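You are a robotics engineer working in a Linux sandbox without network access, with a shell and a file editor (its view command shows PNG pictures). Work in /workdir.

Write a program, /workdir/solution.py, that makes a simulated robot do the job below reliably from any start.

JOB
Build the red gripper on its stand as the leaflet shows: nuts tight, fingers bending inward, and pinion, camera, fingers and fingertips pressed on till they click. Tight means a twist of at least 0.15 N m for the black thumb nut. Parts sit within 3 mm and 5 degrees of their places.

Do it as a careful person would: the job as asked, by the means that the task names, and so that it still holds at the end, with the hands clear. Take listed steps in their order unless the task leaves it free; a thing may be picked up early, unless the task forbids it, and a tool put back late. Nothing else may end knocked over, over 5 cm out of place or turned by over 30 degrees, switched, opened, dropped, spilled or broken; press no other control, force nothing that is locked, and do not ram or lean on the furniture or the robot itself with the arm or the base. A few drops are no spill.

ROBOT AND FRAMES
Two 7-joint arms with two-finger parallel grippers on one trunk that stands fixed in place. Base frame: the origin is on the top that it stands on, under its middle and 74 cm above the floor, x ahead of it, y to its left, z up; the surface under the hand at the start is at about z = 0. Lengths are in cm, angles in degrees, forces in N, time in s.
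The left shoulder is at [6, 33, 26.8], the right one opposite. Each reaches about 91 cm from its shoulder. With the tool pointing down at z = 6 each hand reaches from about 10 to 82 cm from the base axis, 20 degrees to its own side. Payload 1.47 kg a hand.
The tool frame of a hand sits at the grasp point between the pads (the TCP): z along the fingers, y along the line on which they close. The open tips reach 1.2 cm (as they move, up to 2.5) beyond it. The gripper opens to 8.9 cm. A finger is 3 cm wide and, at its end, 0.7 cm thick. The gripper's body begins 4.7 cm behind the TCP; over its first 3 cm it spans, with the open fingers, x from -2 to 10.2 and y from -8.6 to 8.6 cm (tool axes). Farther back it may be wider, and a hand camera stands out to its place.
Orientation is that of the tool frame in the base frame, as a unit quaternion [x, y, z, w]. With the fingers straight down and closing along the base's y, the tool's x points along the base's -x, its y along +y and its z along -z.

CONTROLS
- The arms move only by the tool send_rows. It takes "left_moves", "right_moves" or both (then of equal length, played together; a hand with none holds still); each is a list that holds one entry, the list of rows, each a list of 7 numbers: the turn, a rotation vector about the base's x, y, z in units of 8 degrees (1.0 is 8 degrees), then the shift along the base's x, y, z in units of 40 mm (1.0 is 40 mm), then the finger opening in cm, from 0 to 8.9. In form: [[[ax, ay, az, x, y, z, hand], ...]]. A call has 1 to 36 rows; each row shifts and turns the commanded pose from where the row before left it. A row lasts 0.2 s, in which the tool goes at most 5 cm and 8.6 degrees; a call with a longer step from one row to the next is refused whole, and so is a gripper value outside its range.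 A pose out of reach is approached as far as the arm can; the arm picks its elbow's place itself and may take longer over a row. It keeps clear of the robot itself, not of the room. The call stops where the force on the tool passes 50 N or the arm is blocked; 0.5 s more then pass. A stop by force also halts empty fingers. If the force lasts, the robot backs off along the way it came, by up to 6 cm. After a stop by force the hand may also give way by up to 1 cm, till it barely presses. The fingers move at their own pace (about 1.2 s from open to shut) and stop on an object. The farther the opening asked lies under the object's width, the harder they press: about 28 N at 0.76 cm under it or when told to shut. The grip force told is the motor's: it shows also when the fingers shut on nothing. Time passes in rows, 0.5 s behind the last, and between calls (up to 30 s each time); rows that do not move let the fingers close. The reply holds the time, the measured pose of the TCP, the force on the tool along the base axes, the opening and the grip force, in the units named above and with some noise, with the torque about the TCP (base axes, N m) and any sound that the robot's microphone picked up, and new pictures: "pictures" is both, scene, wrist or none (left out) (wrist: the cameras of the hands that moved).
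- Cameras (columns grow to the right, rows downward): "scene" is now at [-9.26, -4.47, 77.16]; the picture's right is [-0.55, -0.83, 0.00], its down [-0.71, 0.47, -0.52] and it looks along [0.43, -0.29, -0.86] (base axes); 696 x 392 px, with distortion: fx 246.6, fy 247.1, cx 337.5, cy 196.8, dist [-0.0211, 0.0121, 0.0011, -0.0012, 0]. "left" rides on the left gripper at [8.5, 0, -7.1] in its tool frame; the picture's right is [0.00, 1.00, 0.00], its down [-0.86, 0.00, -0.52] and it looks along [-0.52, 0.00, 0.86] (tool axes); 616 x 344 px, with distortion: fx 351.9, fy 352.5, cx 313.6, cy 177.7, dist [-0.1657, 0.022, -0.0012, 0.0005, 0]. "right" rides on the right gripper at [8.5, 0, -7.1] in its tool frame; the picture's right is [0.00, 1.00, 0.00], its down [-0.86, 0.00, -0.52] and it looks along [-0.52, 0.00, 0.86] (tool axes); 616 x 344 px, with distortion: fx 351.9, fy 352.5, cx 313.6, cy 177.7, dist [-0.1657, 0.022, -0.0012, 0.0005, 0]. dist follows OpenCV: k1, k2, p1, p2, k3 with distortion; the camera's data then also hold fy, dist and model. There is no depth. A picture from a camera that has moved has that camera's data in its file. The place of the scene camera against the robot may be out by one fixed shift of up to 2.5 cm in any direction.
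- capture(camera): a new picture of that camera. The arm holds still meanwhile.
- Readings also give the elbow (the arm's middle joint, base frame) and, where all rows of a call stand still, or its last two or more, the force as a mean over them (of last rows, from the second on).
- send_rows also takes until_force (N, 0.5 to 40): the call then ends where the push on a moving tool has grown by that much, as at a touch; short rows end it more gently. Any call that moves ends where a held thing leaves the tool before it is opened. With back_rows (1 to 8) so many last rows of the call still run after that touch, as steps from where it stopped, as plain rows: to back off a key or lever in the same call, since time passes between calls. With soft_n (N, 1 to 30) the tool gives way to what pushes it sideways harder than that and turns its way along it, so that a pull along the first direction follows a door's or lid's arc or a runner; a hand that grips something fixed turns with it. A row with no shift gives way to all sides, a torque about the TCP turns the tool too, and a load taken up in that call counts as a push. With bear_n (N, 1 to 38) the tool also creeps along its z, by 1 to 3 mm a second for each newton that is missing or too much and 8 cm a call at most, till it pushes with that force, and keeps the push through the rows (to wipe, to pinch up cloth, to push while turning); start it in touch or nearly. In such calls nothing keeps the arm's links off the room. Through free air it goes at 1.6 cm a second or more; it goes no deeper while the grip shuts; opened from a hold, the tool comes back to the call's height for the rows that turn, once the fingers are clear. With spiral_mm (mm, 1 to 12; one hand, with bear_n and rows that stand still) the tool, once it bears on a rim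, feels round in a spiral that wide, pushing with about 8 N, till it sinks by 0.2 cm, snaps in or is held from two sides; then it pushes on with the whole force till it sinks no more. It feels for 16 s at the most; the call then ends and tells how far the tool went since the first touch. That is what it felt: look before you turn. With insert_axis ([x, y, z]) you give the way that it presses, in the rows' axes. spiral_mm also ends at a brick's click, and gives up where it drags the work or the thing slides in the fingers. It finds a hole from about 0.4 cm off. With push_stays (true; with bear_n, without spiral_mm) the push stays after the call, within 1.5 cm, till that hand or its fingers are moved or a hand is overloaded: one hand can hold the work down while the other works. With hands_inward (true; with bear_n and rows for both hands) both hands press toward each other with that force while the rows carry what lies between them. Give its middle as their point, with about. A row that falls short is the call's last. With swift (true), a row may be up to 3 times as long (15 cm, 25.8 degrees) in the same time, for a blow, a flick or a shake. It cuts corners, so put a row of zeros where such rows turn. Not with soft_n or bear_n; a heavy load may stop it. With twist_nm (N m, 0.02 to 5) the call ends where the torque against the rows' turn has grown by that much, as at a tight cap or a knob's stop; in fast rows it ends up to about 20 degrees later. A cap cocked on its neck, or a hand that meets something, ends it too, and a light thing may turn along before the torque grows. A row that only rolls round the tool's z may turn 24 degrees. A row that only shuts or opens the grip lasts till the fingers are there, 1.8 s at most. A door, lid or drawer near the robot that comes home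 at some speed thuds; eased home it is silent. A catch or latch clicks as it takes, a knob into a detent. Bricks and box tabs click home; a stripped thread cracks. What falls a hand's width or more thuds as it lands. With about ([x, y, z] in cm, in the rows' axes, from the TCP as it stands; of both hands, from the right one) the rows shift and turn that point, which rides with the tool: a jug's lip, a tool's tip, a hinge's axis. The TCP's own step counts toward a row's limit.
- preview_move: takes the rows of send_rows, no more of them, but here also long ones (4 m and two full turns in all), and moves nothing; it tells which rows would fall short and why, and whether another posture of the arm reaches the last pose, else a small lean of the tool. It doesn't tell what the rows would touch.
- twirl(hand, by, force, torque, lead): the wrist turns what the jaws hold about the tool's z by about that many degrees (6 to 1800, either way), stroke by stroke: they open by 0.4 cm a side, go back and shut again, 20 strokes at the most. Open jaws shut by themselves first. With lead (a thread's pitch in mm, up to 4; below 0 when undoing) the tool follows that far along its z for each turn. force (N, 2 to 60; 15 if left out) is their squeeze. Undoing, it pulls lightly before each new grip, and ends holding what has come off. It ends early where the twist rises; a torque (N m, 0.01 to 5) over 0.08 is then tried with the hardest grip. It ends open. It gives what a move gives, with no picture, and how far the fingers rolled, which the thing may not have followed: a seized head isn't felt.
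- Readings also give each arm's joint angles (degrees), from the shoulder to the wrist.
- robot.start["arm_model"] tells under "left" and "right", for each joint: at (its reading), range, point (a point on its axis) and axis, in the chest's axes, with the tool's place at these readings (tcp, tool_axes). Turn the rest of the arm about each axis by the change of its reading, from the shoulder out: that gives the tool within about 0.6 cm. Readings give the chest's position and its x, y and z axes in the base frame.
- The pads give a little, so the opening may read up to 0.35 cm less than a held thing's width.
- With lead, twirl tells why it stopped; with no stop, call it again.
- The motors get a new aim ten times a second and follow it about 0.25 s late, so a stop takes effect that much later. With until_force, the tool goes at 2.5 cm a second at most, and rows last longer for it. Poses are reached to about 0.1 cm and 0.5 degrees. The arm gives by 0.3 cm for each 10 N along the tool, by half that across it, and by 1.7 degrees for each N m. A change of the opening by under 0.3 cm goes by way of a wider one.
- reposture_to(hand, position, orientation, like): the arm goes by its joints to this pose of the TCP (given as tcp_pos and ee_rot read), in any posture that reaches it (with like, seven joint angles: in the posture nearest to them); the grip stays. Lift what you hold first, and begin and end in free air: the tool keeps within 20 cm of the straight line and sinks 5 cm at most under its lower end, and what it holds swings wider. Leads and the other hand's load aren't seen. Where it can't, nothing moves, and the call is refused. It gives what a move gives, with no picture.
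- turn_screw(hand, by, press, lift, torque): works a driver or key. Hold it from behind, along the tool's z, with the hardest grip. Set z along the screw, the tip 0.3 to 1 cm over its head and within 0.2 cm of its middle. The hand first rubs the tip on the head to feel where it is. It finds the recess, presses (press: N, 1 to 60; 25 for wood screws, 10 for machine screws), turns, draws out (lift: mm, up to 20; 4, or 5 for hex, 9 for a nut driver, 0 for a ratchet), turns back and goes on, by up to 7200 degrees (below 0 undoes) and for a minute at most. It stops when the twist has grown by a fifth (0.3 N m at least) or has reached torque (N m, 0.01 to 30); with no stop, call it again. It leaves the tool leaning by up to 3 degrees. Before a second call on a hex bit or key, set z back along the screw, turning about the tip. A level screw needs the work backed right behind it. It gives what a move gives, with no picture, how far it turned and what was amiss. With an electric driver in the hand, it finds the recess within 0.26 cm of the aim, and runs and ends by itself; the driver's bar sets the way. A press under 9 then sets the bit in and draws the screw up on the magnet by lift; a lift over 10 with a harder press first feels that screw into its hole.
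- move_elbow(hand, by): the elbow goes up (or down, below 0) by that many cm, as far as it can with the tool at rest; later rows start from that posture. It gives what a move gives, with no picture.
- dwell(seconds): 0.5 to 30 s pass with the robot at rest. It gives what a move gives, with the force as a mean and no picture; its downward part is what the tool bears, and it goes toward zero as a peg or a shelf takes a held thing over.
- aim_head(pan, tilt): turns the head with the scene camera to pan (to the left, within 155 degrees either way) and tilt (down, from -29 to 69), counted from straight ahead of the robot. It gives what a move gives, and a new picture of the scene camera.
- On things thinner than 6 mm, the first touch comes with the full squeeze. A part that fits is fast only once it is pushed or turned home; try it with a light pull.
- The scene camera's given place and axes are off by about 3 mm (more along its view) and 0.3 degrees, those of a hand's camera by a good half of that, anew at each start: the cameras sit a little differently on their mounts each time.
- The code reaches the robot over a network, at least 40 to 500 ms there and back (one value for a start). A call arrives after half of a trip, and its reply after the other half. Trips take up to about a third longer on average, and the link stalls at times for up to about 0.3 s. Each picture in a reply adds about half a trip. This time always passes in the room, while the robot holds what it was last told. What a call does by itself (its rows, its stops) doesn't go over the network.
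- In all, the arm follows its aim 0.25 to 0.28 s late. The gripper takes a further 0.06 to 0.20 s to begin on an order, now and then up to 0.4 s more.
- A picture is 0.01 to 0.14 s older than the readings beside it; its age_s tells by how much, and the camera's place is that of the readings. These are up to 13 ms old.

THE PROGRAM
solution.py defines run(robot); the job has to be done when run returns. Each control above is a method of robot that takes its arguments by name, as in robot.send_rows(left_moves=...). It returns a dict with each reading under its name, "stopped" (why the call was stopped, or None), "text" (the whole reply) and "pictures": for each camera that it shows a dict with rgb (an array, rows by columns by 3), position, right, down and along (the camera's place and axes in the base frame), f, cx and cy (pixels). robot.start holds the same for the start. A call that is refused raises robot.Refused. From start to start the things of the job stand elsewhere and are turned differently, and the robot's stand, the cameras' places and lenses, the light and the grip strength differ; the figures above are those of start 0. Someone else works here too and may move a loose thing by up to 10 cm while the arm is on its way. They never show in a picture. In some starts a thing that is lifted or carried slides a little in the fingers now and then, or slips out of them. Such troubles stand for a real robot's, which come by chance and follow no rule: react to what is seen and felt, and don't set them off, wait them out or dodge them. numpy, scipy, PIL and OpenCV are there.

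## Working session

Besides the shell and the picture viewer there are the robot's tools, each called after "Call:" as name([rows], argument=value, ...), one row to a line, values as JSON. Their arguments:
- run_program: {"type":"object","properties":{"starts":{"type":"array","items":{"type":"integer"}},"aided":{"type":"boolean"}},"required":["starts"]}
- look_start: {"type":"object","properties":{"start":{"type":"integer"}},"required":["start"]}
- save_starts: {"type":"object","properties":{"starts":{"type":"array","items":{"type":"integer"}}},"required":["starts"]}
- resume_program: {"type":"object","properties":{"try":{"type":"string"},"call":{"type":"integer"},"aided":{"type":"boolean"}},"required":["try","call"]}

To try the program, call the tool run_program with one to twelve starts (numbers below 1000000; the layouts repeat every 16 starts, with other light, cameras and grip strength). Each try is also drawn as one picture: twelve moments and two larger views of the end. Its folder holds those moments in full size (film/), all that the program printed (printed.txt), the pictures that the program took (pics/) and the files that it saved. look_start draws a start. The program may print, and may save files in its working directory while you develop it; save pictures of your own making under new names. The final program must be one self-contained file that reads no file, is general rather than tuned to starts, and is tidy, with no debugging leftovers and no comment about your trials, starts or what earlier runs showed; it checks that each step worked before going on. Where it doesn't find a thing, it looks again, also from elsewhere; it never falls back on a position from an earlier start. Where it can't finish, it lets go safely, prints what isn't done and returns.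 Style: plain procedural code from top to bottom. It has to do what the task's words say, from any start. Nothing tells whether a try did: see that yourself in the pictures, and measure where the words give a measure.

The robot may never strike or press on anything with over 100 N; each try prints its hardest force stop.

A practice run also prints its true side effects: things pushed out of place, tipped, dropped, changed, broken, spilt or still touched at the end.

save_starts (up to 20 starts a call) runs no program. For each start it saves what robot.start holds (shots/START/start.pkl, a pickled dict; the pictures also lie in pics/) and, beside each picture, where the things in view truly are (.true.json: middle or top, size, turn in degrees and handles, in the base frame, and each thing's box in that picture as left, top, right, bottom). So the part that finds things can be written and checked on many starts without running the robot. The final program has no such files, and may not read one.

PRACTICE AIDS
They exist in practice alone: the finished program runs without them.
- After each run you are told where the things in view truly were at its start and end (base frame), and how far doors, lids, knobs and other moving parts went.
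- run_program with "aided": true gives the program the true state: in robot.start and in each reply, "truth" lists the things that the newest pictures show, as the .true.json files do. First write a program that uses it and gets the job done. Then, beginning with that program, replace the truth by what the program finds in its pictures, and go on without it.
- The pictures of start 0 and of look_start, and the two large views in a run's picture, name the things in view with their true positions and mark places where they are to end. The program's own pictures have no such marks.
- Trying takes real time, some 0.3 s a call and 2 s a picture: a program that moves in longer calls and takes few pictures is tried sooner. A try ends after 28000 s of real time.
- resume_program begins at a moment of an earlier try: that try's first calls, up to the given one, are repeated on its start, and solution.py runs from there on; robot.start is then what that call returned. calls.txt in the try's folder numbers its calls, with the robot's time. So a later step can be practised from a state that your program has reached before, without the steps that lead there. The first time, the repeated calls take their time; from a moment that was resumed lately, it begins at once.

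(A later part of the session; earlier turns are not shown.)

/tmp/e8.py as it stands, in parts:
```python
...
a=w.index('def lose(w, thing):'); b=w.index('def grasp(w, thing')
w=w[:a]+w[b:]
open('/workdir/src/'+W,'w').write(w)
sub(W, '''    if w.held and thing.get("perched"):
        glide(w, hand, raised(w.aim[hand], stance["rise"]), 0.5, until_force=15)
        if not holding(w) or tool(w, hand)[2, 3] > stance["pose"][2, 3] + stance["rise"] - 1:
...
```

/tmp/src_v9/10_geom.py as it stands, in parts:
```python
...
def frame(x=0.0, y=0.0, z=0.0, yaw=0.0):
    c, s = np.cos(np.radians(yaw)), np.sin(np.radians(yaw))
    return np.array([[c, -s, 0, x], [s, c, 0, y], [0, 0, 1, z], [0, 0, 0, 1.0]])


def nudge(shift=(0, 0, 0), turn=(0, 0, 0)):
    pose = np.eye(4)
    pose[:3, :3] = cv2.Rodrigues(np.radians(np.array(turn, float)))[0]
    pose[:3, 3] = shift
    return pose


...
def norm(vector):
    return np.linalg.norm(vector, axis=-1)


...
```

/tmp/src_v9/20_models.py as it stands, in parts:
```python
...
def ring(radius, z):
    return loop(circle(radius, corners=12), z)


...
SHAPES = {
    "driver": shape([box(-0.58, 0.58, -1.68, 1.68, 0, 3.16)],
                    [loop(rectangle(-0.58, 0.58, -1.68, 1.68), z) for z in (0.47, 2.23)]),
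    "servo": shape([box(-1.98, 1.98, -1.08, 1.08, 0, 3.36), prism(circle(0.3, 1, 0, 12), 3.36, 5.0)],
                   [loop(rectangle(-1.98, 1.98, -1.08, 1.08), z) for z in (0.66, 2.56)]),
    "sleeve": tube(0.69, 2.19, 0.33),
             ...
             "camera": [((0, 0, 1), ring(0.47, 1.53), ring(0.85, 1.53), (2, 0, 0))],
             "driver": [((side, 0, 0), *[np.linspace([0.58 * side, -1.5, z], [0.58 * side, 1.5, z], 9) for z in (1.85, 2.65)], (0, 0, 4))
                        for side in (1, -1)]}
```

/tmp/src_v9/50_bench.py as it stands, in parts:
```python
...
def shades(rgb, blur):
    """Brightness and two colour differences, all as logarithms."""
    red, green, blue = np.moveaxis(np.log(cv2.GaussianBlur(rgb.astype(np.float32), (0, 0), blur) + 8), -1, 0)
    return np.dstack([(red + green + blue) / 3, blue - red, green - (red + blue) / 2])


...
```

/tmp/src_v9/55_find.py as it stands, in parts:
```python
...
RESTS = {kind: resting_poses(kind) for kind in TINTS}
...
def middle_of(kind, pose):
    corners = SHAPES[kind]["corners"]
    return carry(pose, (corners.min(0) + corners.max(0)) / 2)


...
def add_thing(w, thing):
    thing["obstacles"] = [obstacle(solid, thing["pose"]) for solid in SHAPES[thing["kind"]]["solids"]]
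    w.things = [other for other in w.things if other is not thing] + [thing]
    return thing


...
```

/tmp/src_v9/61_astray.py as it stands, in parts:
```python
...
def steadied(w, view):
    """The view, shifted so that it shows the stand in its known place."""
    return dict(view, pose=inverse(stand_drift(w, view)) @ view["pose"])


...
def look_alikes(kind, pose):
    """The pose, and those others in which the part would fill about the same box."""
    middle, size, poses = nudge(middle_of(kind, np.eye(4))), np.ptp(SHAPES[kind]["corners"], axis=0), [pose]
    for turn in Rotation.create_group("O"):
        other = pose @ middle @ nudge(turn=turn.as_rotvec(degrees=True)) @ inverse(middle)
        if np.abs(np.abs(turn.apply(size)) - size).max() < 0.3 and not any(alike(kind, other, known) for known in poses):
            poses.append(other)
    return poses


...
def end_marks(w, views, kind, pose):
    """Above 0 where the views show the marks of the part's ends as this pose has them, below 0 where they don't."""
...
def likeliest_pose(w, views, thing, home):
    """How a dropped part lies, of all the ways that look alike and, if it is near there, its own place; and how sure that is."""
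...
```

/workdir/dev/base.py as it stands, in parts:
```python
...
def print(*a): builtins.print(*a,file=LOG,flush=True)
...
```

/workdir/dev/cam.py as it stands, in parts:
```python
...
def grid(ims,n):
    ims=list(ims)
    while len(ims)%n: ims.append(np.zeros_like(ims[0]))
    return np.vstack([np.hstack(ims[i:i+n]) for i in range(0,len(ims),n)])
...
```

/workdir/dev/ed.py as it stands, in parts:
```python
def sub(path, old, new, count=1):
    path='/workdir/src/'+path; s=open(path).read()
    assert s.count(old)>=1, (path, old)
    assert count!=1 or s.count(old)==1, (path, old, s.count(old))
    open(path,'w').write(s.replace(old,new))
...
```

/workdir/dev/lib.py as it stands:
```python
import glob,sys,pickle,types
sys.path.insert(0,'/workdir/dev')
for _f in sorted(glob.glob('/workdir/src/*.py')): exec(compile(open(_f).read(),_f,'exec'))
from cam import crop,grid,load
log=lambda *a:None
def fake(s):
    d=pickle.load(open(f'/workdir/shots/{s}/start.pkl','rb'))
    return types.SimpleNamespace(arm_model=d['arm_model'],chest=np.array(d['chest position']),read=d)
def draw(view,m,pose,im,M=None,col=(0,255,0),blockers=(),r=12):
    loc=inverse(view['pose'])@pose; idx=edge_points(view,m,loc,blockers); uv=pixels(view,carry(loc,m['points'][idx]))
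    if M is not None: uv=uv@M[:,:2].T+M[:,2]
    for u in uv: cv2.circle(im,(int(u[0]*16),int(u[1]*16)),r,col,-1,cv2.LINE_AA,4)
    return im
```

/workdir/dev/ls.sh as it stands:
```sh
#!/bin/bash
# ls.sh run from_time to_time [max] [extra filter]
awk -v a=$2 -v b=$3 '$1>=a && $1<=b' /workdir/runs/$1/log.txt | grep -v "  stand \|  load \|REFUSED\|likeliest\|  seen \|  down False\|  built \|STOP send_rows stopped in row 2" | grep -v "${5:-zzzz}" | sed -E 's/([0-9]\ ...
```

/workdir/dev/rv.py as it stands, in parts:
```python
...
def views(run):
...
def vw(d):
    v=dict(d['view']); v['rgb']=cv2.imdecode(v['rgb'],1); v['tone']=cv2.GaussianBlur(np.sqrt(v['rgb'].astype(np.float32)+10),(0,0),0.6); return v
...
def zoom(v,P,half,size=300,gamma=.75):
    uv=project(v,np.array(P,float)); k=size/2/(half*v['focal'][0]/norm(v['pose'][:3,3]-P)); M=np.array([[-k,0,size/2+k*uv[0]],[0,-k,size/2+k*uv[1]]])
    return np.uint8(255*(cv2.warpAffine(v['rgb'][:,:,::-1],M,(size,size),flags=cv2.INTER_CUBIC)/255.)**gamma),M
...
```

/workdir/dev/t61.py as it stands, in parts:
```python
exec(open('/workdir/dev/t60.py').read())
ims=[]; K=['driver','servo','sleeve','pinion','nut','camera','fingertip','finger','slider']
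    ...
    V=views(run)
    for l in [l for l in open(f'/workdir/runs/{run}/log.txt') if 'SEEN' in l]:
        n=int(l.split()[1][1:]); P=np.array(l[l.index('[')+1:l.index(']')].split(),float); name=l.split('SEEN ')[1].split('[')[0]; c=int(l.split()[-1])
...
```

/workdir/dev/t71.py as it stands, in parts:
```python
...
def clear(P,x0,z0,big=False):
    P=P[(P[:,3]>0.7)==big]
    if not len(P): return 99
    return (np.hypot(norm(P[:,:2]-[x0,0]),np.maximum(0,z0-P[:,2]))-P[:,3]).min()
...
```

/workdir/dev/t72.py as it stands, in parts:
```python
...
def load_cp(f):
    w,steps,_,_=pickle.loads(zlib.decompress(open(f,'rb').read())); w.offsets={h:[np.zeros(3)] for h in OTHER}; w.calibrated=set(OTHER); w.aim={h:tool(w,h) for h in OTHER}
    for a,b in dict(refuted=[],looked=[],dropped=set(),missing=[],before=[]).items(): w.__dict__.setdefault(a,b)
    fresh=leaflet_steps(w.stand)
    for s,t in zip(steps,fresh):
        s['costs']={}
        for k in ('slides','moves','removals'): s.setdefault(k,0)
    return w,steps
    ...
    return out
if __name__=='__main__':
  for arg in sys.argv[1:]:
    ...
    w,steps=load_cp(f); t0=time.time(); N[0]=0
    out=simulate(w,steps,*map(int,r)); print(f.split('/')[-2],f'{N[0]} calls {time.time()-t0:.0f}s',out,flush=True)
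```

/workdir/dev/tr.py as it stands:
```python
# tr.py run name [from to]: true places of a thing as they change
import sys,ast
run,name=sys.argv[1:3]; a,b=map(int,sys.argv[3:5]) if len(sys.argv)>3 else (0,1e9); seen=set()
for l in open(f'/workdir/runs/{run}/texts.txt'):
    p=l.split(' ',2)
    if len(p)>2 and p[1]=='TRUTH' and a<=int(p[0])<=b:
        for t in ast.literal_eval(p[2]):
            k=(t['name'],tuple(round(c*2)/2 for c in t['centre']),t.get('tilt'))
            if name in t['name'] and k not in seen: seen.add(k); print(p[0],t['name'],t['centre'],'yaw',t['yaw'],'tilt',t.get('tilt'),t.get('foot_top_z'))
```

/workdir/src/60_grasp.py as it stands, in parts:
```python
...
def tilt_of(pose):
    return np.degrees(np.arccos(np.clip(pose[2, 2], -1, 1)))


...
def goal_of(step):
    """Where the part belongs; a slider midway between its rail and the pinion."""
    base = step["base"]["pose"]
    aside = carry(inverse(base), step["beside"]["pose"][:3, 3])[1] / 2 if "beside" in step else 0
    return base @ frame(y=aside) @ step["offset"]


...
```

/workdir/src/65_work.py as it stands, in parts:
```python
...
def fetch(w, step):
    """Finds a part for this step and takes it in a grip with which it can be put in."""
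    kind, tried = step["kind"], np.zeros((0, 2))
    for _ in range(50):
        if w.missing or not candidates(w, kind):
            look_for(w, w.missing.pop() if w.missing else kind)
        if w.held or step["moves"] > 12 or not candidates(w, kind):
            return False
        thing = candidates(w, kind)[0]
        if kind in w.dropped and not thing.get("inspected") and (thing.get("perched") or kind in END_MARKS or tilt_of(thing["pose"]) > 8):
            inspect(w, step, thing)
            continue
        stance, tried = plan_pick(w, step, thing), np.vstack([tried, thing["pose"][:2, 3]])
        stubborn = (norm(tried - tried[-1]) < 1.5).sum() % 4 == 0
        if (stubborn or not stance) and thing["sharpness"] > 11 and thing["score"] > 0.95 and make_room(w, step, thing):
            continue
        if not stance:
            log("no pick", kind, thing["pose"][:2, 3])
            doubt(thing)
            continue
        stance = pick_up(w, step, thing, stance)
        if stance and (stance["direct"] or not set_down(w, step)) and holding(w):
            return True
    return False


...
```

```bash
cd /workdir; grep "likeliest" runs/029_start102/log.txt | sed 's/np.float64//g' | cut -c1-330; cat dev/t60.py; python3 - <<'EOF'
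exec(open('/workdir/dev/rv.py').read())
V=views('029_start102'); ns=[k for k in sorted(V) if 384<=k<=391]; print(ns)
ims=[zoom(vw(V[n]),np.array([30.3,-28.2,10]),9,400)[0] for n in ns]
cv2.imwrite('/workdir/v/a.png',grid(ims,4))
EOF
```

```text
512 #254   likeliest pinion ((70 0.450 0.350) (90 0.450 0.120))
549 #269   likeliest pinion ((2 0.660 0.660) (0 0.700 0.700))
609 #297   likeliest pinion ((3 0.640 0.640) (0 0.690 0.690))
777 #391   likeliest cover ((179 0.860 0.860) (180 0.770 0.770) (1 0.400 0.390) (0 0.530 0.530) (1 0.280 0.280) (0 0.350 0.350) (2 0.260 0.260) (0 0.310 0.310) (5 0.270 0.270) (0 0.320 0.320))
854 #414   likeliest cover ((90 0.760 0.760) (90 0.800 0.800) (88 0.220 0.220) (90 0.370 0.370))
922 #441   likeliest cover ((180 0.870 0.870) (180 0.910 0.910) (1 0.340 0.340) (0 0.410 0.410))
987 #464   likeliest cover ((90 0.760 0.760) (90 0.800 0.800) (89 0.340 0.340) (90 0.570 0.570))
1094 #507   likeliest cover ((179 0.870 0.870) (180 0.780 0.780) (1 0.400 0.370) (0 0.450 0.430) (2 0.250 0.190) (0 0.290 0.280) (1 0.280 0.270) (0 0.330 0.320) (4 0.230 0.230) (0 0.290 0.270))
exec(open('/workdir/dev/rv.py').read())
def world(run,n):
    return pickle.loads(zlib.decompress(open(glob.glob(f'/workdir/runs/{run}/world_{n}_*.pkl')[0],'rb').read()))
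def pairs(run,n):
    V=views(run); ns=sorted(V); aft=[k for k in ns if k>n and V[k]['role']=='after'][:3]; aft=[k for k in aft if k<aft[0]+12]
    bef=[k for k in ns if k<n and V[k]['role']=='before']; out=[]
    for k in aft:
        b=min(bef[-6:],key=lambda j:norm(V[j]['view']['told']-V[k]['view']['told']).sum()+1e-4*(n-j))
        out.append(compare(vw(V[k]),vw(V[b])))
    return out
[385, 387, 389, 391]
```

View /workdir/v/a.png

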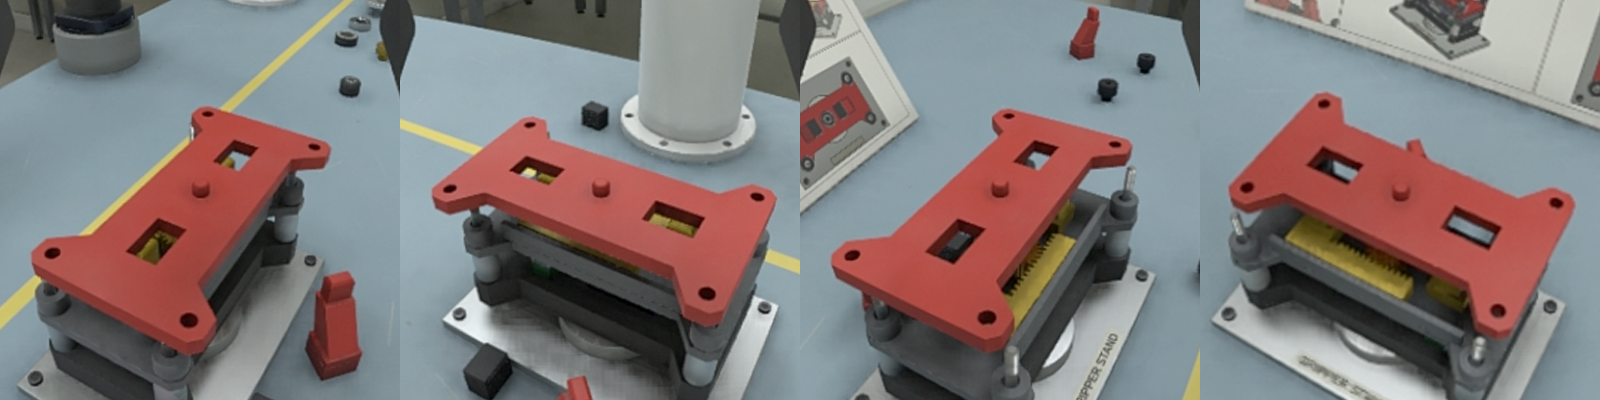

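```bash
cd /workdir; cat > /tmp/e1.py <<'EOF'
exec(open('/workdir/dev/ed.py').read())
sub('61_astray.py','''    middle, size, poses = nudge(middle_of(kind, np.eye(4))), np.ptp''','''    middle, size, poses = nudge(SHAPES[kind]["points"].mean(0)), np.ptp''')
sub('20_models.py','''             "driver": [((side''','''             "cover": [((0, 0, 1), ring(1.5, 0.79), np.linspace([0, 0, 0.55], [0, 0, 0.75], 3), (4, 0, 0))],
             "driver": [((side''')
EOF
python3 /tmp/e1.py; cat > dev/t73.py <<'EOF'
# re-run every logged inspection: t73.py run... 
exec(open('/workdir/dev/t60.py').read())
import re,os
def log(*a):
    if a[0]=='  likeliest': print('      ',[tuple(float(x) for x in t) for t in a[2]][:8])
for run in sys.argv[1:]:
    V=views(run); prev=None
    for l in open(f'/workdir/runs/{run}/log.txt'):
        if 'inspected' not in l: continue
        f=l.replace('[',' ').replace(']',' ').split(); n=int(f[1][1:]); kind=f[3]; P=np.array(f[4:7],float); c=int(f[-1])
        if os.environ.get('K') and kind not in os.environ['K']: continue
        ns=[k for k in sorted(V) if k<=n][-c:]; d=V[ns[-1]]; vs=[vw(V[k]) for k in ns]
        w=fake(0); w.things=[]; w.fixed=[]; w.refuted=[]
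        for k,p,b in d['things']: add_thing(w,dict(kind=k,pose=p,built=b))
        w.stand=[t for t in w.things if t['kind']=='stand'][0]
        own=min([t for t in w.things if t['kind']==kind and not t['built']],key=lambda t:norm(middle_of(kind,t['pose'])-P))
        print(run,n,kind,'was',f[7:11]); p,s=likeliest_pose(w,vs,own,frame(99))
        print('   now',middle_of(kind,p),p[:3,2],round(s,2),'marks',[round(float(end_marks(w,[dict(steadied(w,v),shades=shades(v['rgb'],.6))],kind,p)),2) for v in vs])
EOF
python3 dev/t73.py 029_start102; cat /tmp/o1.txt /tmp/o2.txt | cut -c1-200
```

```text
029_start102 254 pinion was ['-0.186', '-0.924', '0.335', '0.349']
       [(70.0, 0.45, 0.35), (90.0, 0.45, 0.12)]
   now [ 18.19  -19.36    0.726] [-0.186 -0.924  0.335] 0.35 marks [0.0, 0.0, 0.0, 0.0]
029_start102 269 pinion was ['-0.', '0.', '1.', '0.697']
       [(2.0, 0.66, 0.66), (0.0, 0.7, 0.7)]
   now [ 18.113 -19.011   0.432] [-0.  0.  1.] 0.7 marks [0.0, 0.0, 0.0, 0.0]
029_start102 297 pinion was ['0.', '-0.', '1.', '0.688']
       [(3.0, 0.64, 0.64), (0.0, 0.69, 0.69)]
   now [ 25.651 -10.206   0.421] [ 0. -0.  1.] 0.69 marks [0.0, 0.0, 0.0, 0.0]
029_start102 391 cover was ['-0.022', '-0.002', '-1.', '0.864']
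       [(179.0, 0.86, 0.86), (180.0, 0.77, 0.77), (1.0, 0.85, 1.05), (0.0, 0.79, 0.98)]
   now [ 30.255 -28.2    10.35 ] [0.022 0.002 1.   ] 1.05 marks [0.6, 0.6, 0.6, 0.6]
029_start102 414 cover was ['-0.501', '0.865', '-0.', '0.797']
       [(90.0, 0.76, 0.69), (90.0, 0.8, 0.73), (90.0, 0.77, 0.81), (90.0, 0.81, 0.84)]
   now [30.344 -8.499  6.977] [ 0.501 -0.865  0.   ] 0.84 marks [0.0, -0.15, 0.6, 0.0]
029_start102 441 cover was ['0.', '0.', '-1.', '0.914']
       [(180.0, 0.87, 0.87), (180.0, 0.91, 0.91), (0.0, 0.83, 0.7), (0.0, 0.41, 0.28)]
   now [17.874  0.014  0.636] [ 0.  0. -1.] 0.91 marks [0.0, 0.0, 0.0, 0.0]
029_start102 464 cover was ['-0.495', '0.869', '-0.', '0.801']
       [(90.0, 0.76, 0.78), (90.0, 0.8, 0.82), (90.0, 0.75, 0.69), (90.0, 0.79, 0.73)]
   now [ 38.068 -10.122   6.983] [-0.495  0.869 -0.   ] 0.82 marks [0.6, 0.0, 0.0, -0.4]
029_start102 507 cover was ['-0.022', '-0.001', '-1.', '0.867']
       [(179.0, 0.87, 0.87), (180.0, 0.78, 0.78), (1.0, 0.86, 1.05), (0.0, 0.8, 0.99)]
   now [ 29.99  -28.848  10.352] [0.022 0.001 1.   ] 1.05 marks [0.6, 0.6, 0.6, 0.6]
023_start32 185 calls 53s 
   4 sleeve 18 calls: set down:sleeve
   8 slider 17 calls: set down:slider
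   13 nut 17 calls: set down:nut
   14 nut 17 calls: set down:nut
023_start33 180 calls 103s 
   4 sleeve 15 calls: set down:sleeve
   12 nut 17 calls: set down:nut
   14 nut 16 calls: set down:nut
023_start34 171 calls 51s 
   3 sleeve 19 calls: set down:sleeve
   16 finger 19 calls: set down:finger
023_start35 172 calls 56s 
   1 servo 16 calls: set down:servo
   13 nut 19 calls: set down:nut
   17 finger 18 calls: set down:finger
023_start36 170 calls 79s 
   8 slider 17 calls: set down:slider
   16 finger 17 calls: set down:finger
023_start37 171 calls 107s 
   14 nut 15 calls: set down:nut
   18 fingertip 18 calls: set down:fingertip
   19 fingertip 11 calls: no way:right no way:right
029_start102 175 calls 49s 
   1 servo 16 calls: set down:servo
   3 sleeve 16 calls: set down:sleeve
   19 fingertip 24 calls: push:fingertip8.4 set down:fingertip
029_start103 161 calls 78s 
   1 servo 17 calls: set down:servo
029_start104 214 calls 76s 
   0 driver 8 calls: no way:right
   5 sleeve 9 calls: no way:right
   9 slider 21 calls: set down:slider
   11 nut 16 calls: set down:nut
   14 nut 18 calls: set down:nut
   17 finger 17 calls: set down:finger
   18 fingertip 27 calls: set down:fingertip set down:fingertip
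022_start25 171 calls 57s 
   1 servo 17 calls: set down:servo
   7 pinion FAILED 0 calls: LOOKFOR-pinion
   14 nut 18 calls: set down:nut
   19 fingertip 18 calls: set down:fingertip
029_start106 166 calls 67s 
   12 nut 18 calls: set down:nut
   18 fingertip 17 calls: set down:fingertip
029_start107 200 calls 107s 
   7 pinion 31 calls: set down:finger push:pinion6.4
   14 nut 20 calls: set down:nut
   15 camera 23 calls: set down:camera
029_start108 188 calls 65s 
   9 slider 20 calls: set down:slider
   14 nut 18 calls: set down:nut
   15 camera 20 calls: set down:camera
023_start29 160 calls 76s 
   7 pinion 16 calls: no way:right set down:pinion
   13 nut 16 calls: set down:nut
022_start30 202 calls 100s 
   6 deck 18 calls: set down:deck
   8 slider 19 calls: set down:slider
   14 nut 19 calls: set down:nut
   19 fingertip 15 calls: set down:fingertip
```

```bash
cd /workdir; t=$(grep "STEP" runs/029_start103/log.txt | tail -1 | cut -d' ' -f1); dev/ls.sh 029_start103 $t 9999 70;  n=$(grep "STEP" runs/029_start103/log.txt | tail -1 | cut -d' ' -f2 | tr -d '#'); python3 dev/tr.py 029_start103 pinion $n 9999 | head -20
```

```text
974 #436 fastened True True
974 #436 === STEP 7 pinion cpu 262.68
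974 #436 fetch pinion left [43.50 37.70] 0.00 1.21 (0 0 0 0 0) [ -7 7 0 148 0 25 6] True 6.70 2.02
995 #448 grip 1.94 23.10 (0.20 -0.70 -0.40)
997 #450 bring [29.2 15.85 15.06] [ 37 -23 0 163 -1 39 -8] 2.70 0.45
1000 #452 FORCED stand pinion [29.24 15.82 15.10]
1002 #454 LOST pinion [29.23 15.83 15.09]
1015 #462 astray? pinion [29.92 15.25 7.53] [-0.71 0.70 0. ] 0.88 0.37 3 2
1041 #470 inspected pinion [29.91 15.28 7.49] [-0.68 0.72 0.04] 0.54 4
1041 #470 fetch pinion left [30.21 14.97] 87.60 1.30 (0 180 0 -0.90 0.70) [ 36 -23 0 163 0 40 -11] False 40.19 0.55
1048 #473 perched [-0.03 -0.02] 0.45
1054 #475 grip 1.89 23.00 (0.40 0.40 -0.20)
1059 #477 set down pinion [49.95 26.42 0.95] 90.00 [ 11 18 0 130 -3 35 110] -3.51 32.07
1074 #480 down True [-0.01 0.02 -0.03 ]
1092 #491 inspected pinion [49.96 26.05 1.01] [ 0.07 -0.99 0.04] 0.55 4
1092 #491 fetch pinion left [49.93 26.47] 87.50 1.30 (0 0 0 0 0) [ 9 17 0 134 0 29 -76] False 37.35 4.00
1098 #494 perched [-0.03 -0.02] 0.56
1104 #496 grip 1.88 23.00 (0.20 -0.90 0.10)
1106 #498 set down pinion [49.95 26.42 0.95] 90.00 [ 10 18 0 132 -4 33 -70] -3.50 33.69
1118 #501 down True [ 0.04 0.01 -0.04]
1138 #513 inspected pinion [50.02 26.08 0.96] [ 0.08 -0.99 0. ] 0.59 4
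1138 #513 fetch pinion left [49.98 26.51] 90.00 1.30 (0 0 0 0 0) [ 9 17 0 134 0 29 -76] False 39.51 4.00
1145 #516 perched [-0.01 -0. ] 0.55
1151 #518 grip 1.89 23.10 (-0.20 -0.20 0.90)
1153 #520 set down pinion [49.95 26.42 0.95] 90.00 [ 9 17 0 134 -1 30 -74] -3.49 35.72
1164 #523 down True [ 0.04 -0.05 0.00]
1184 #535 inspected pinion [50.01 25.90 0.94] [-0.10 0.99 0. ] 0.57 4
1184 #535 fetch pinion left [50.05 25.47] 90.00 1.30 (0 180 0 0 0) [ 9 17 0 134 0 29 -75] False 41.52 4.00
1190 #538 perched [0.09 0.02] 0.62
1196 #540 grip 1.87 22.80 (0.10 0.00 0.30)
1198 #542 set down pinion [49.95 26.42 0.95] 90.00 [ 9 16 0 134 0 29 -74] -3.49 37.71
1208 #545 down True [ 0.02 -0.03 -0.02]
1227 #557 inspected pinion [49.97 25.86 0.93] [-0.09 0.99 0. ] 0.58 4
1227 #557 fetch pinion left [50.01 25.43] 90.00 1.30 (0 180 0 0 0) [ 9 17 0 134 0 29 -76] False 43.53 4.00
1234 #560 perched [-0.03 0.02] 0.54
1240 #562 grip 1.92 23.30 (0.00 0.40 1.00)
1242 #564 set down pinion [50.04 25.57 0.95] 90.00 [ 9 17 0 134 0 30 -74] -3.49 39.71
1252 #567 down True [ 0.05 -0.01 -0.03 ]
1271 #579 inspected pinion [50.05 25.88 0.97 ] [ 0.11 -0.99 0. ] 0.59 4
1271 #579 fetch pinion left [50.00 26.31] 90.00 1.30 (0 0 0 0 0) [ 9 17 0 134 0 29 -74] False 45.50 4.00
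1278 #582 perched [ 0.04 -0.00] 0.56
1284 #584 grip 1.87 23.20 (-0.80 -1.10 0.40)
1286 #586 set down pinion [49.95 26.42 0.95] 90.00 [ 9 17 0 134 0 30 -74] -3.49 41.71
1298 #589 down True [ 0.02 -0.02 -0.01]
1317 #601 inspected pinion [50.03 25.97 0.94] [ 0.07 -0.99 0. ] 0.61 4
1317 #601 fetch pinion left [50.00 26.40] 90.00 1.30 (0 0 0 0 0) [ 9 17 0 134 0 29 -76] False 47.52 4.00
1324 #604 perched [0.03 0.02] 0.49
1330 #606 grip 1.88 22.80 (0.80 -0.30 -0.20)
1332 #608 set down pinion [50.04 25.57 0.95] 90.00 [ 9 17 0 134 0 29 -74] -3.49 43.70
1343 #611 down True [ 0.00 -0.00 -0.02 ]
1362 #623 inspected pinion [49.98 25.93 0.95] [-0.07 0.99 0. ] 0.62 4
1362 #623 fetch pinion left [50.01 25.50] 90.00 1.30 (0 180 0 0 0) [ 9 17 0 134 0 29 -77] False 49.51 4.00
1368 #626 perched [0.08 0.02] 0.61
1374 #628 grip 1.88 22.80 (-0.60 -0.60 -0.10)
1376 #630 set down pinion [49.95 26.42 0.95] 90.00 [ 9 17 0 134 0 30 -74] -3.49 45.71
1387 #633 down True [ 0.00 -0.02 0.01 ]
1406 #645 inspected pinion [49.96 25.98 0.95] [ 0.07 -0.99 0. ] 0.61 4
1406 #645 fetch pinion left [49.92 26.41] 90.00 1.30 (0 0 0 0 0) [ 9 17 0 134 0 29 -77] False 51.51 4.00
1413 #648 perched [0.09 0. ] 0.53
1419 #650 grip 1.90 22.90 (0.00 -0.50 0.20)
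1422 #652 set down pinion [49.95 26.42 0.95] 90.00 [ 9 17 0 134 0 29 -74] -3.49 47.72
1429 #654 TOO LONG
1429 #654 END
436 brass pinion [43.6, 37.9, 0.5] yaw -98.0 tilt 0 [0.0, 0.9]
458 brass pinion [30.0, 15.4, 7.6] yaw -135.0 tilt 90 [6.3, 8.9]
479 brass pinion [50.4, 25.9, 8.0] yaw 5.0 tilt 88 [6.9, 9.2]
485 brass pinion [49.9, 26.2, 1.0] yaw 6.0 tilt 90 [-0.3, 2.2]
500 brass pinion [50.2, 25.9, 8.0] yaw 6.0 tilt 88 [6.8, 9.2]
522 brass pinion [50.0, 26.0, 7.9] yaw 6.0 tilt 90 [6.7, 9.1]
```

```bash
cd /workdir; t=$(grep "STEP" runs/029_start108/log.txt | tail -1 | cut -d' ' -f1); dev/ls.sh 029_start108 $t 9999 70;  n=$(grep "STEP" runs/029_start108/log.txt | tail -1 | cut -d' ' -f2 | tr -d '#'); python3 dev/tr.py 029_start108 nut $n 9999 | head -20; cat /tmp/o2.txt | tail -5
```

```text
1820 #862 fastened True True
1820 #862 === STEP 14 nut cpu 359.06
1824 #865 peer nut [26.14 18.30 0. ] True
1829 #867 peer nut [26.68 8.29 0. ] True
1837 #869 peer nut [27.22 -1.70 0. ] True
1846 #871 peer nut [ 27.76 -11.71 0. ] True
1856 #873 peer nut [26.14 18.30 0. ] True
1876 #878 peer nut [ 28.31 -21.71 0. ] True
1889 #880 peer nut [35.14 18.30 0. ] True
1901 #882 peer nut [26.68 8.29 0. ] True
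1923 #887 peer nut [22.88 14.13 0. ] True
1938 #889 peer nut [31.82 -8.43 0. ] True
1950 #891 peer nut [35.68 8.29 0. ] True
1961 #893 peer nut [26.14 27.30 0. ] True
1974 #896 peer nut [17.14 18.30 0. ] True
1985 #898 peer nut [27.22 -1.70 0. ] True
1995 #900 peer nut [17.68 8.29 0. ] True
2008 #902 peer nut [ 42.59 -10.79 0. ] True
2008 #902 astray? nut [ 43.46 -20.09 4.83] [-0.20 -0.16 0.96] 0.84 0.38 1 30
2021 #904 peer nut [ 43.46 -20.09 4.83] True
2021 #904 astray? nut [ 36.87 -32.68 7.03] [-0.55 0.30 0.77] 0.99 0.36 0 30
2035 #906 peer nut [ 36.87 -32.68 7.03] True
2035 #906 astray? nut [34.33 23.06 4.93] [-0.00 -0.91 0.40] 1.15 0.40 0 22
2080 #922 fetch nut left [35.37 58.56] 0.00 0.91 (0 0 0 0 0) [ -41 8 0 146 0 27 -133] True 6.38 0.45
2127 #943 inspected nut [35.51 58.47 0.97] [-0. 0. -1.] 0.69 4
2127 #943 fetch nut left [35.51 58.47] 180.00 0.90 (0 52) [-37 4 0 153 -88 21 -52] False 45.85 0.43
2135 #946 perched [0.06 0.09] 0.68
2145 #949 grip 1.13 24.50 (-0.70 -0.30 3.30)
2147 #951 set down nut [18.97 -5.89 0.99] 90.00 [ 47 40 0 108 42 83 -148] -3.74 4.26
2151 #952 FORCED carry nut [41.03 45.34 27.73]
2157 #956 LOST nut [25.83 -5.67 6.83]
2157 #956 set down nut [33.89 32.97 0.99] 90.00 [ -37 20 0 144 50 70 -159] -3.17 None
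2157 #956 set down nut [18.89 -6.39 0.99] 90.00 [ 56 52 0 84 25 100 -153] -2.92 None
2157 #956 set down nut [33.41 32.78 0.99] 90.00 [ -44 10 0 163 75 62 -164] -2.81 None
2184 #965 peer nut [25.83 -5.67 0. ] True
2188 #967 peer nut [27.22 3.50 0. ] True
2188 #967 astray? nut [38.30 5.12 4.67] [-0.66 0.40 0.62] 1.04 0.39 1 30
2198 #969 peer nut [38.30 5.12 4.67] True
2198 #969 astray? nut [34.63 5.62 8.42] [ 0.28 -0.04 -0.95] 0.66 0.40 2 1
2207 #971 peer nut [34.63 5.62 8.42] True
2216 #973 peer nut [28.61 12.68 0. ] True
2227 #975 peer nut [30.01 21.85 0. ] True
2238 #977 peer nut [25.83 -5.67 0. ] True
2251 #980 peer nut [31.40 31.03 0. ] True
2270 #990 inspected nut [41.33 46.98 1.05] [ 0. 0. -1.] 0.58 4
2270 #990 no pick nut [41.33 46.98]
2278 #992 TOO LONG
2278 #992 END
862 black thumb nut [32.4, 18.2, 9.9] yaw -126.0 tilt 0 [8.9, 10.9]
862 black thumb nut [32.4, 5.8, 9.9] yaw 24.0 tilt 0 [8.9, 10.9]
862 black thumb nut [35.4, 58.5, 1.0] yaw 57.0 tilt 180 [0.0, 2.0]
862 black thumb nut [26.2, 18.2, 9.7] yaw -15.0 tilt 0 [8.7, 10.7]
959 black thumb nut [41.2, 47.0, 1.0] yaw 53.0 tilt 180 [0.0, 2.0]
023_start47 184 calls 89s 
   3 sleeve 16 calls: set down:sleeve
   10 cover 13 calls: no way:right no way:right
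   11 nut 16 calls: set down:nut
   14 nut 22 calls: set down:nut
```

```bash
cd /workdir; sed -n '/^def resting_poses/,/^def outlines_of/p' src/55_find.py; cat > dev/t74.py <<'EOF'
# every kind in every resting pose: does the chain of regrasps end upright?
import sys; args=sys.argv[1:]
exec(open('/workdir/dev/t72.py').read().replace("if __name__=='__main__':","if 0:"))
def inspect(w,step,thing): thing.update(inspected=True,perched=True,sharpness=12)
def sight_perched(w,v,t): return True
_sd=set_down
def log(*a):
    if V: print(*map(_fmt,a))
    if a[0]=='fetch': OUT.append(f'[{a[4]:.0f} {a[6]}]')
    if a[0] in ('push','no pick'): OUT.append(a[0])
for kind in args:
  for rest in RESTS[kind]:
    if tilt_of(rest)<5: continue
    w,steps=load_cp(glob.glob('/workdir/runs/023_start33/cp0_*.pkl')[0]); t0=time.time()
    step=[s for s in steps if s['kind']==kind][0]; w.things=[w.stand]; w.clutter=[]; w.dropped={kind}; OUT.clear()
    for s in steps[:[s is step for s in steps].index(True)]: s.update(pose=goal_of(s),built=True); add_thing(w,s)
    add_thing(w,dict(kind=kind,pose=frame(42,-12,0,25)@rest,score=1.3,scores={},merit=9,sharpness=12))
    ok=fetch(w,step); print(kind,f'tilt {tilt_of(rest):.0f}',rest[2,:3],ok,*OUT[:8],f'{time.time()-t0:.0f}s',flush=True)
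EOF
(python3 dev/t74.py pinion nut sleeve camera fingertip driver > /tmp/o1.txt 2>&1 & python3 dev/t74.py servo finger slider deck cover > /tmp/o2.txt 2>&1; wait); cat /tmp/o1.txt /tmp/o2.txt | cut -c1-220
```

```text
def resting_poses(kind):
    """The ways in which a part can lie on the bench, upright first."""
    corners, poses = SHAPES[kind]["corners"], [np.eye(4)]
    middle = corners.mean(0) * [1, 1, 0] + [0, 0, SHAPES[kind]["points"][:, 2].mean()]
    for plane in faces(corners):
        down, base = plane[:3], corners[np.abs(corners @ plane[:3] + plane[3]) < 0.02]
        pose = np.eye(4)
        pose[:3, :3] = Rotation.align_vectors([[0, 0, -1]], [down])[0].as_matrix()
        pose[2, 3] = -plane[3]
        outline = cv2.convexHull(np.float32(carry(pose, base)[:, :2]))
        steady = cv2.pointPolygonTest(outline, tuple(map(float, carry(pose, middle)[:2])), True) > (-0.1 if kind in ROUND else 0.1)
        alike = [-known[2, :3] for known in poses]
        if kind in TWO_WAY:
            alike += [known * [-1, -1, 1] for known in alike]
        if kind in REVERSIBLE:
            alike += [-known for known in alike]
        if steady and all(abs(down[2] - known[2]) > 0.08 if kind in ROUND else down @ known < 0.97 for known in alike):
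            poses.append(pose)
    return poses


RESTS = {kind: resting_poses(kind) for kind in TINTS}


def outlines_of(kind, pose, eye):
pinion tilt 90 [1.  0.1 0. ] False [90 (0, 180, 0, 0, 0)] [90 (0, 180, 0, 0, 0)] [90 (0, 180, 0, 0, 0)] [90 (0, 180, 0, 0, 0)] [90 (0, 180, 0, 0, 0)] [90 (0, 180, 0, 0, 0)] [90 (0, 180, 0, 0, 0)] [90 (0, 180, 0, 0, 0)] 1
nut tilt 90 [1.  0.1 0. ] True [90 (0, 0, -30, 0.9, 0)] [0 (0, 0, 0, 0, 0)] 5s
nut tilt 62 [0.9 0.1 0.5] True [62 (0, 0, 0, 0.45, 0)] [0 (0, 0, 0, 0, 0)] 7s
nut tilt 180 [-0.  0. -1.] True [180 (0, 52)] [90 (0, 0, -30, 0.9, 0)] [0 (0, 0, 0, 0, 0)] 19s
sleeve tilt 90 [1.  0.1 0. ] True [90 (0, 0, -36, 0.9, 0)] [0 (0, 0, 0, 0, 0)] 7s
camera tilt 90 [1.  0.1 0. ] True [90 (0, 180, 0, 0, 0)] [90 (0, 180, 58, -0.9, 0)] [0 (0, 0, 0, 0, 0)] 10s
camera tilt 124 [ 0.8  0.1 -0.6] True [124 (0, 180, 0, 0, 0.7)] [90 (0, 180, 58, -0.9, 0)] [0 (0, 0, 0, 0, 0)] 11s
camera tilt 180 [-0.  0. -1.] True [180 (0, 75)] [90 (0, 180, 58, -0.9, 0)] [0 (0, 0, 0, 0, 0)] 17s
fingertip tilt 90 [1. 0. 0.] True [90 (1, 0, -30, 0.9, 0)] [0 (0, 0, 0, 0, 0)] 4s
fingertip tilt 90 [0. 1. 0.] True [90 (0, 180, -30, 0.9, 0)] [0 (0, 0, 0, 0, 0)] 5s
fingertip tilt 180 [-0.  0. -1.] True [180 (0, 0, -30, 0.9, 0)] [90 (0, 180, -30, 0.9, 0)] [0 (0, 0, 0, 0, 0)] 12s
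driver tilt 90 [1. 0. 0.] True [90 (1, 0, -30, 0, 0)] [0 (0, 0, 0, 0, 0)] 4s
driver tilt 90 [0. 1. 0.] True [90 (0, 180, -30, 0, 0)] [0 (0, 0, 0, 0, 0)] 4s
driver tilt 180 [-0.  0. -1.] True [180 (0, 0, -30, 0.45, 0)] [90 (0, 180, -30, 0, 0)] [0 (0, 0, 0, 0, 0)] 9s
servo tilt 90 [1. 0. 0.] True [90 (0, 0, -30, 0, 0)] [0 (0, 0, 0, 0, 0)] 6s
servo tilt 149 [ 0.5  0.  -0.9] True [149 (0, 0, 0, 0, 0)] [90 (0, 0, -30, -0.9, 0)] [0 (0, 0, 0, 0, 0)] 11s
servo tilt 90 [0. 1. 0.] True [90 (1, 180, -30, 0, 0)] [0 (0, 0, 0, 0, 0)] 5s
servo tilt 90 [-0. -1.  0.] True [90 (1, 0, -30, 0, 0)] [0 (0, 180, 0, 0, 0)] 5s
servo tilt 90 [-1.  0.  0.] True [90 (0, 180, 0, 0, 0)] [90 (0, 180, -30, 0, 0)] [0 (0, 180, 0, 0, 0)] 10s
finger tilt 115 [ 0.9  0.  -0.4] False [115 (0, 180, 0, 0, 0)] [115 (0, 180, 0, 0, 0)] [115 (0, 180, 0, 0, 0)] [115 (0, 180, 0, 0, 0)] [115 (0, 180, 0, 0, 0)] [115 (0, 180, 0, 0, 0)] [115 (0, 180, 0, 0, 0)] [115 (0, 180,
finger tilt 95 [ 0.   1.  -0.1] True [95 (0, 30)] [0 (0, 0, 0, 0, 0)] 4s
finger tilt 95 [-0.  -1.  -0.1] True [95 (0, 122)] [95 (0, 195)] [0 (0, 180, 0, 0, 0)] 10s
finger tilt 82 [-1.   0.   0.1] True [82 (0, 166)] [0 (0, 180, 0, 0, 0)] 5s
slider tilt 101 [ 1.   0.  -0.2] True [101 (191, 30)] [0 (0, 0, 0, 0, 0)] 8s
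slider tilt 125 [ 0.   0.8 -0.6] False [125 (0, 111)] [125 (0, 111)] [125 (0, 111)] [125 (0, 111)] [125 (0, 111)] [125 (0, 111)] [125 (0, 111)] [125 (0, 111)] 50s
slider tilt 98 [-0.4 -0.9 -0.1] False [98 (128, 107)] [98 (130, 107)] [98 (130, 107)] [98 (130, 107)] [98 (130, 107)] [98 (130, 107)] [98 (130, 107)] [98 (130, 107)] 37s
slider tilt 156 [-0.4  0.  -0.9] False [156 (0, 241)] [125 (0, 111)] [125 (0, 111)] [125 (0, 111)] [125 (0, 111)] [125 (0, 111)] [125 (0, 111)] [125 (0, 111)] 51s
deck tilt 94 [ 1.   0.  -0.1] True [94 (0, 34)] [0 (0, 0, 0, 0, 0)] 10s
deck tilt 94 [ 0.   1.  -0.1] True [94 (34, 20)] [0 (0, 0, 0, 0, 0)] 8s
deck tilt 180 [-0.  0. -1.] True [180 (0, 180, -30, -0.9, 0)] [94 (0, 34)] [0 (0, 0, 0, 0, 0)] 19s
cover tilt 90 [1. 0. 0.] True [90 (0, 61)] [0 (0, 0, 0, 0, 0)] 8s
cover tilt 90 [0. 1. 0.] False [90 (0, 2)] [90 (0, 2)] [90 (0, 2)] [90 (0, 2)] [90 (0, 2)] [90 (0, 2)] [90 (0, 2)] [90 (0, 2)] 60s
cover tilt 180 [-0.  0. -1.] True [180 (0, 180, -30, -0.9, 0)] [90 (0, 61)] [0 (0, 0, 0, 0, 0)] 24s
```

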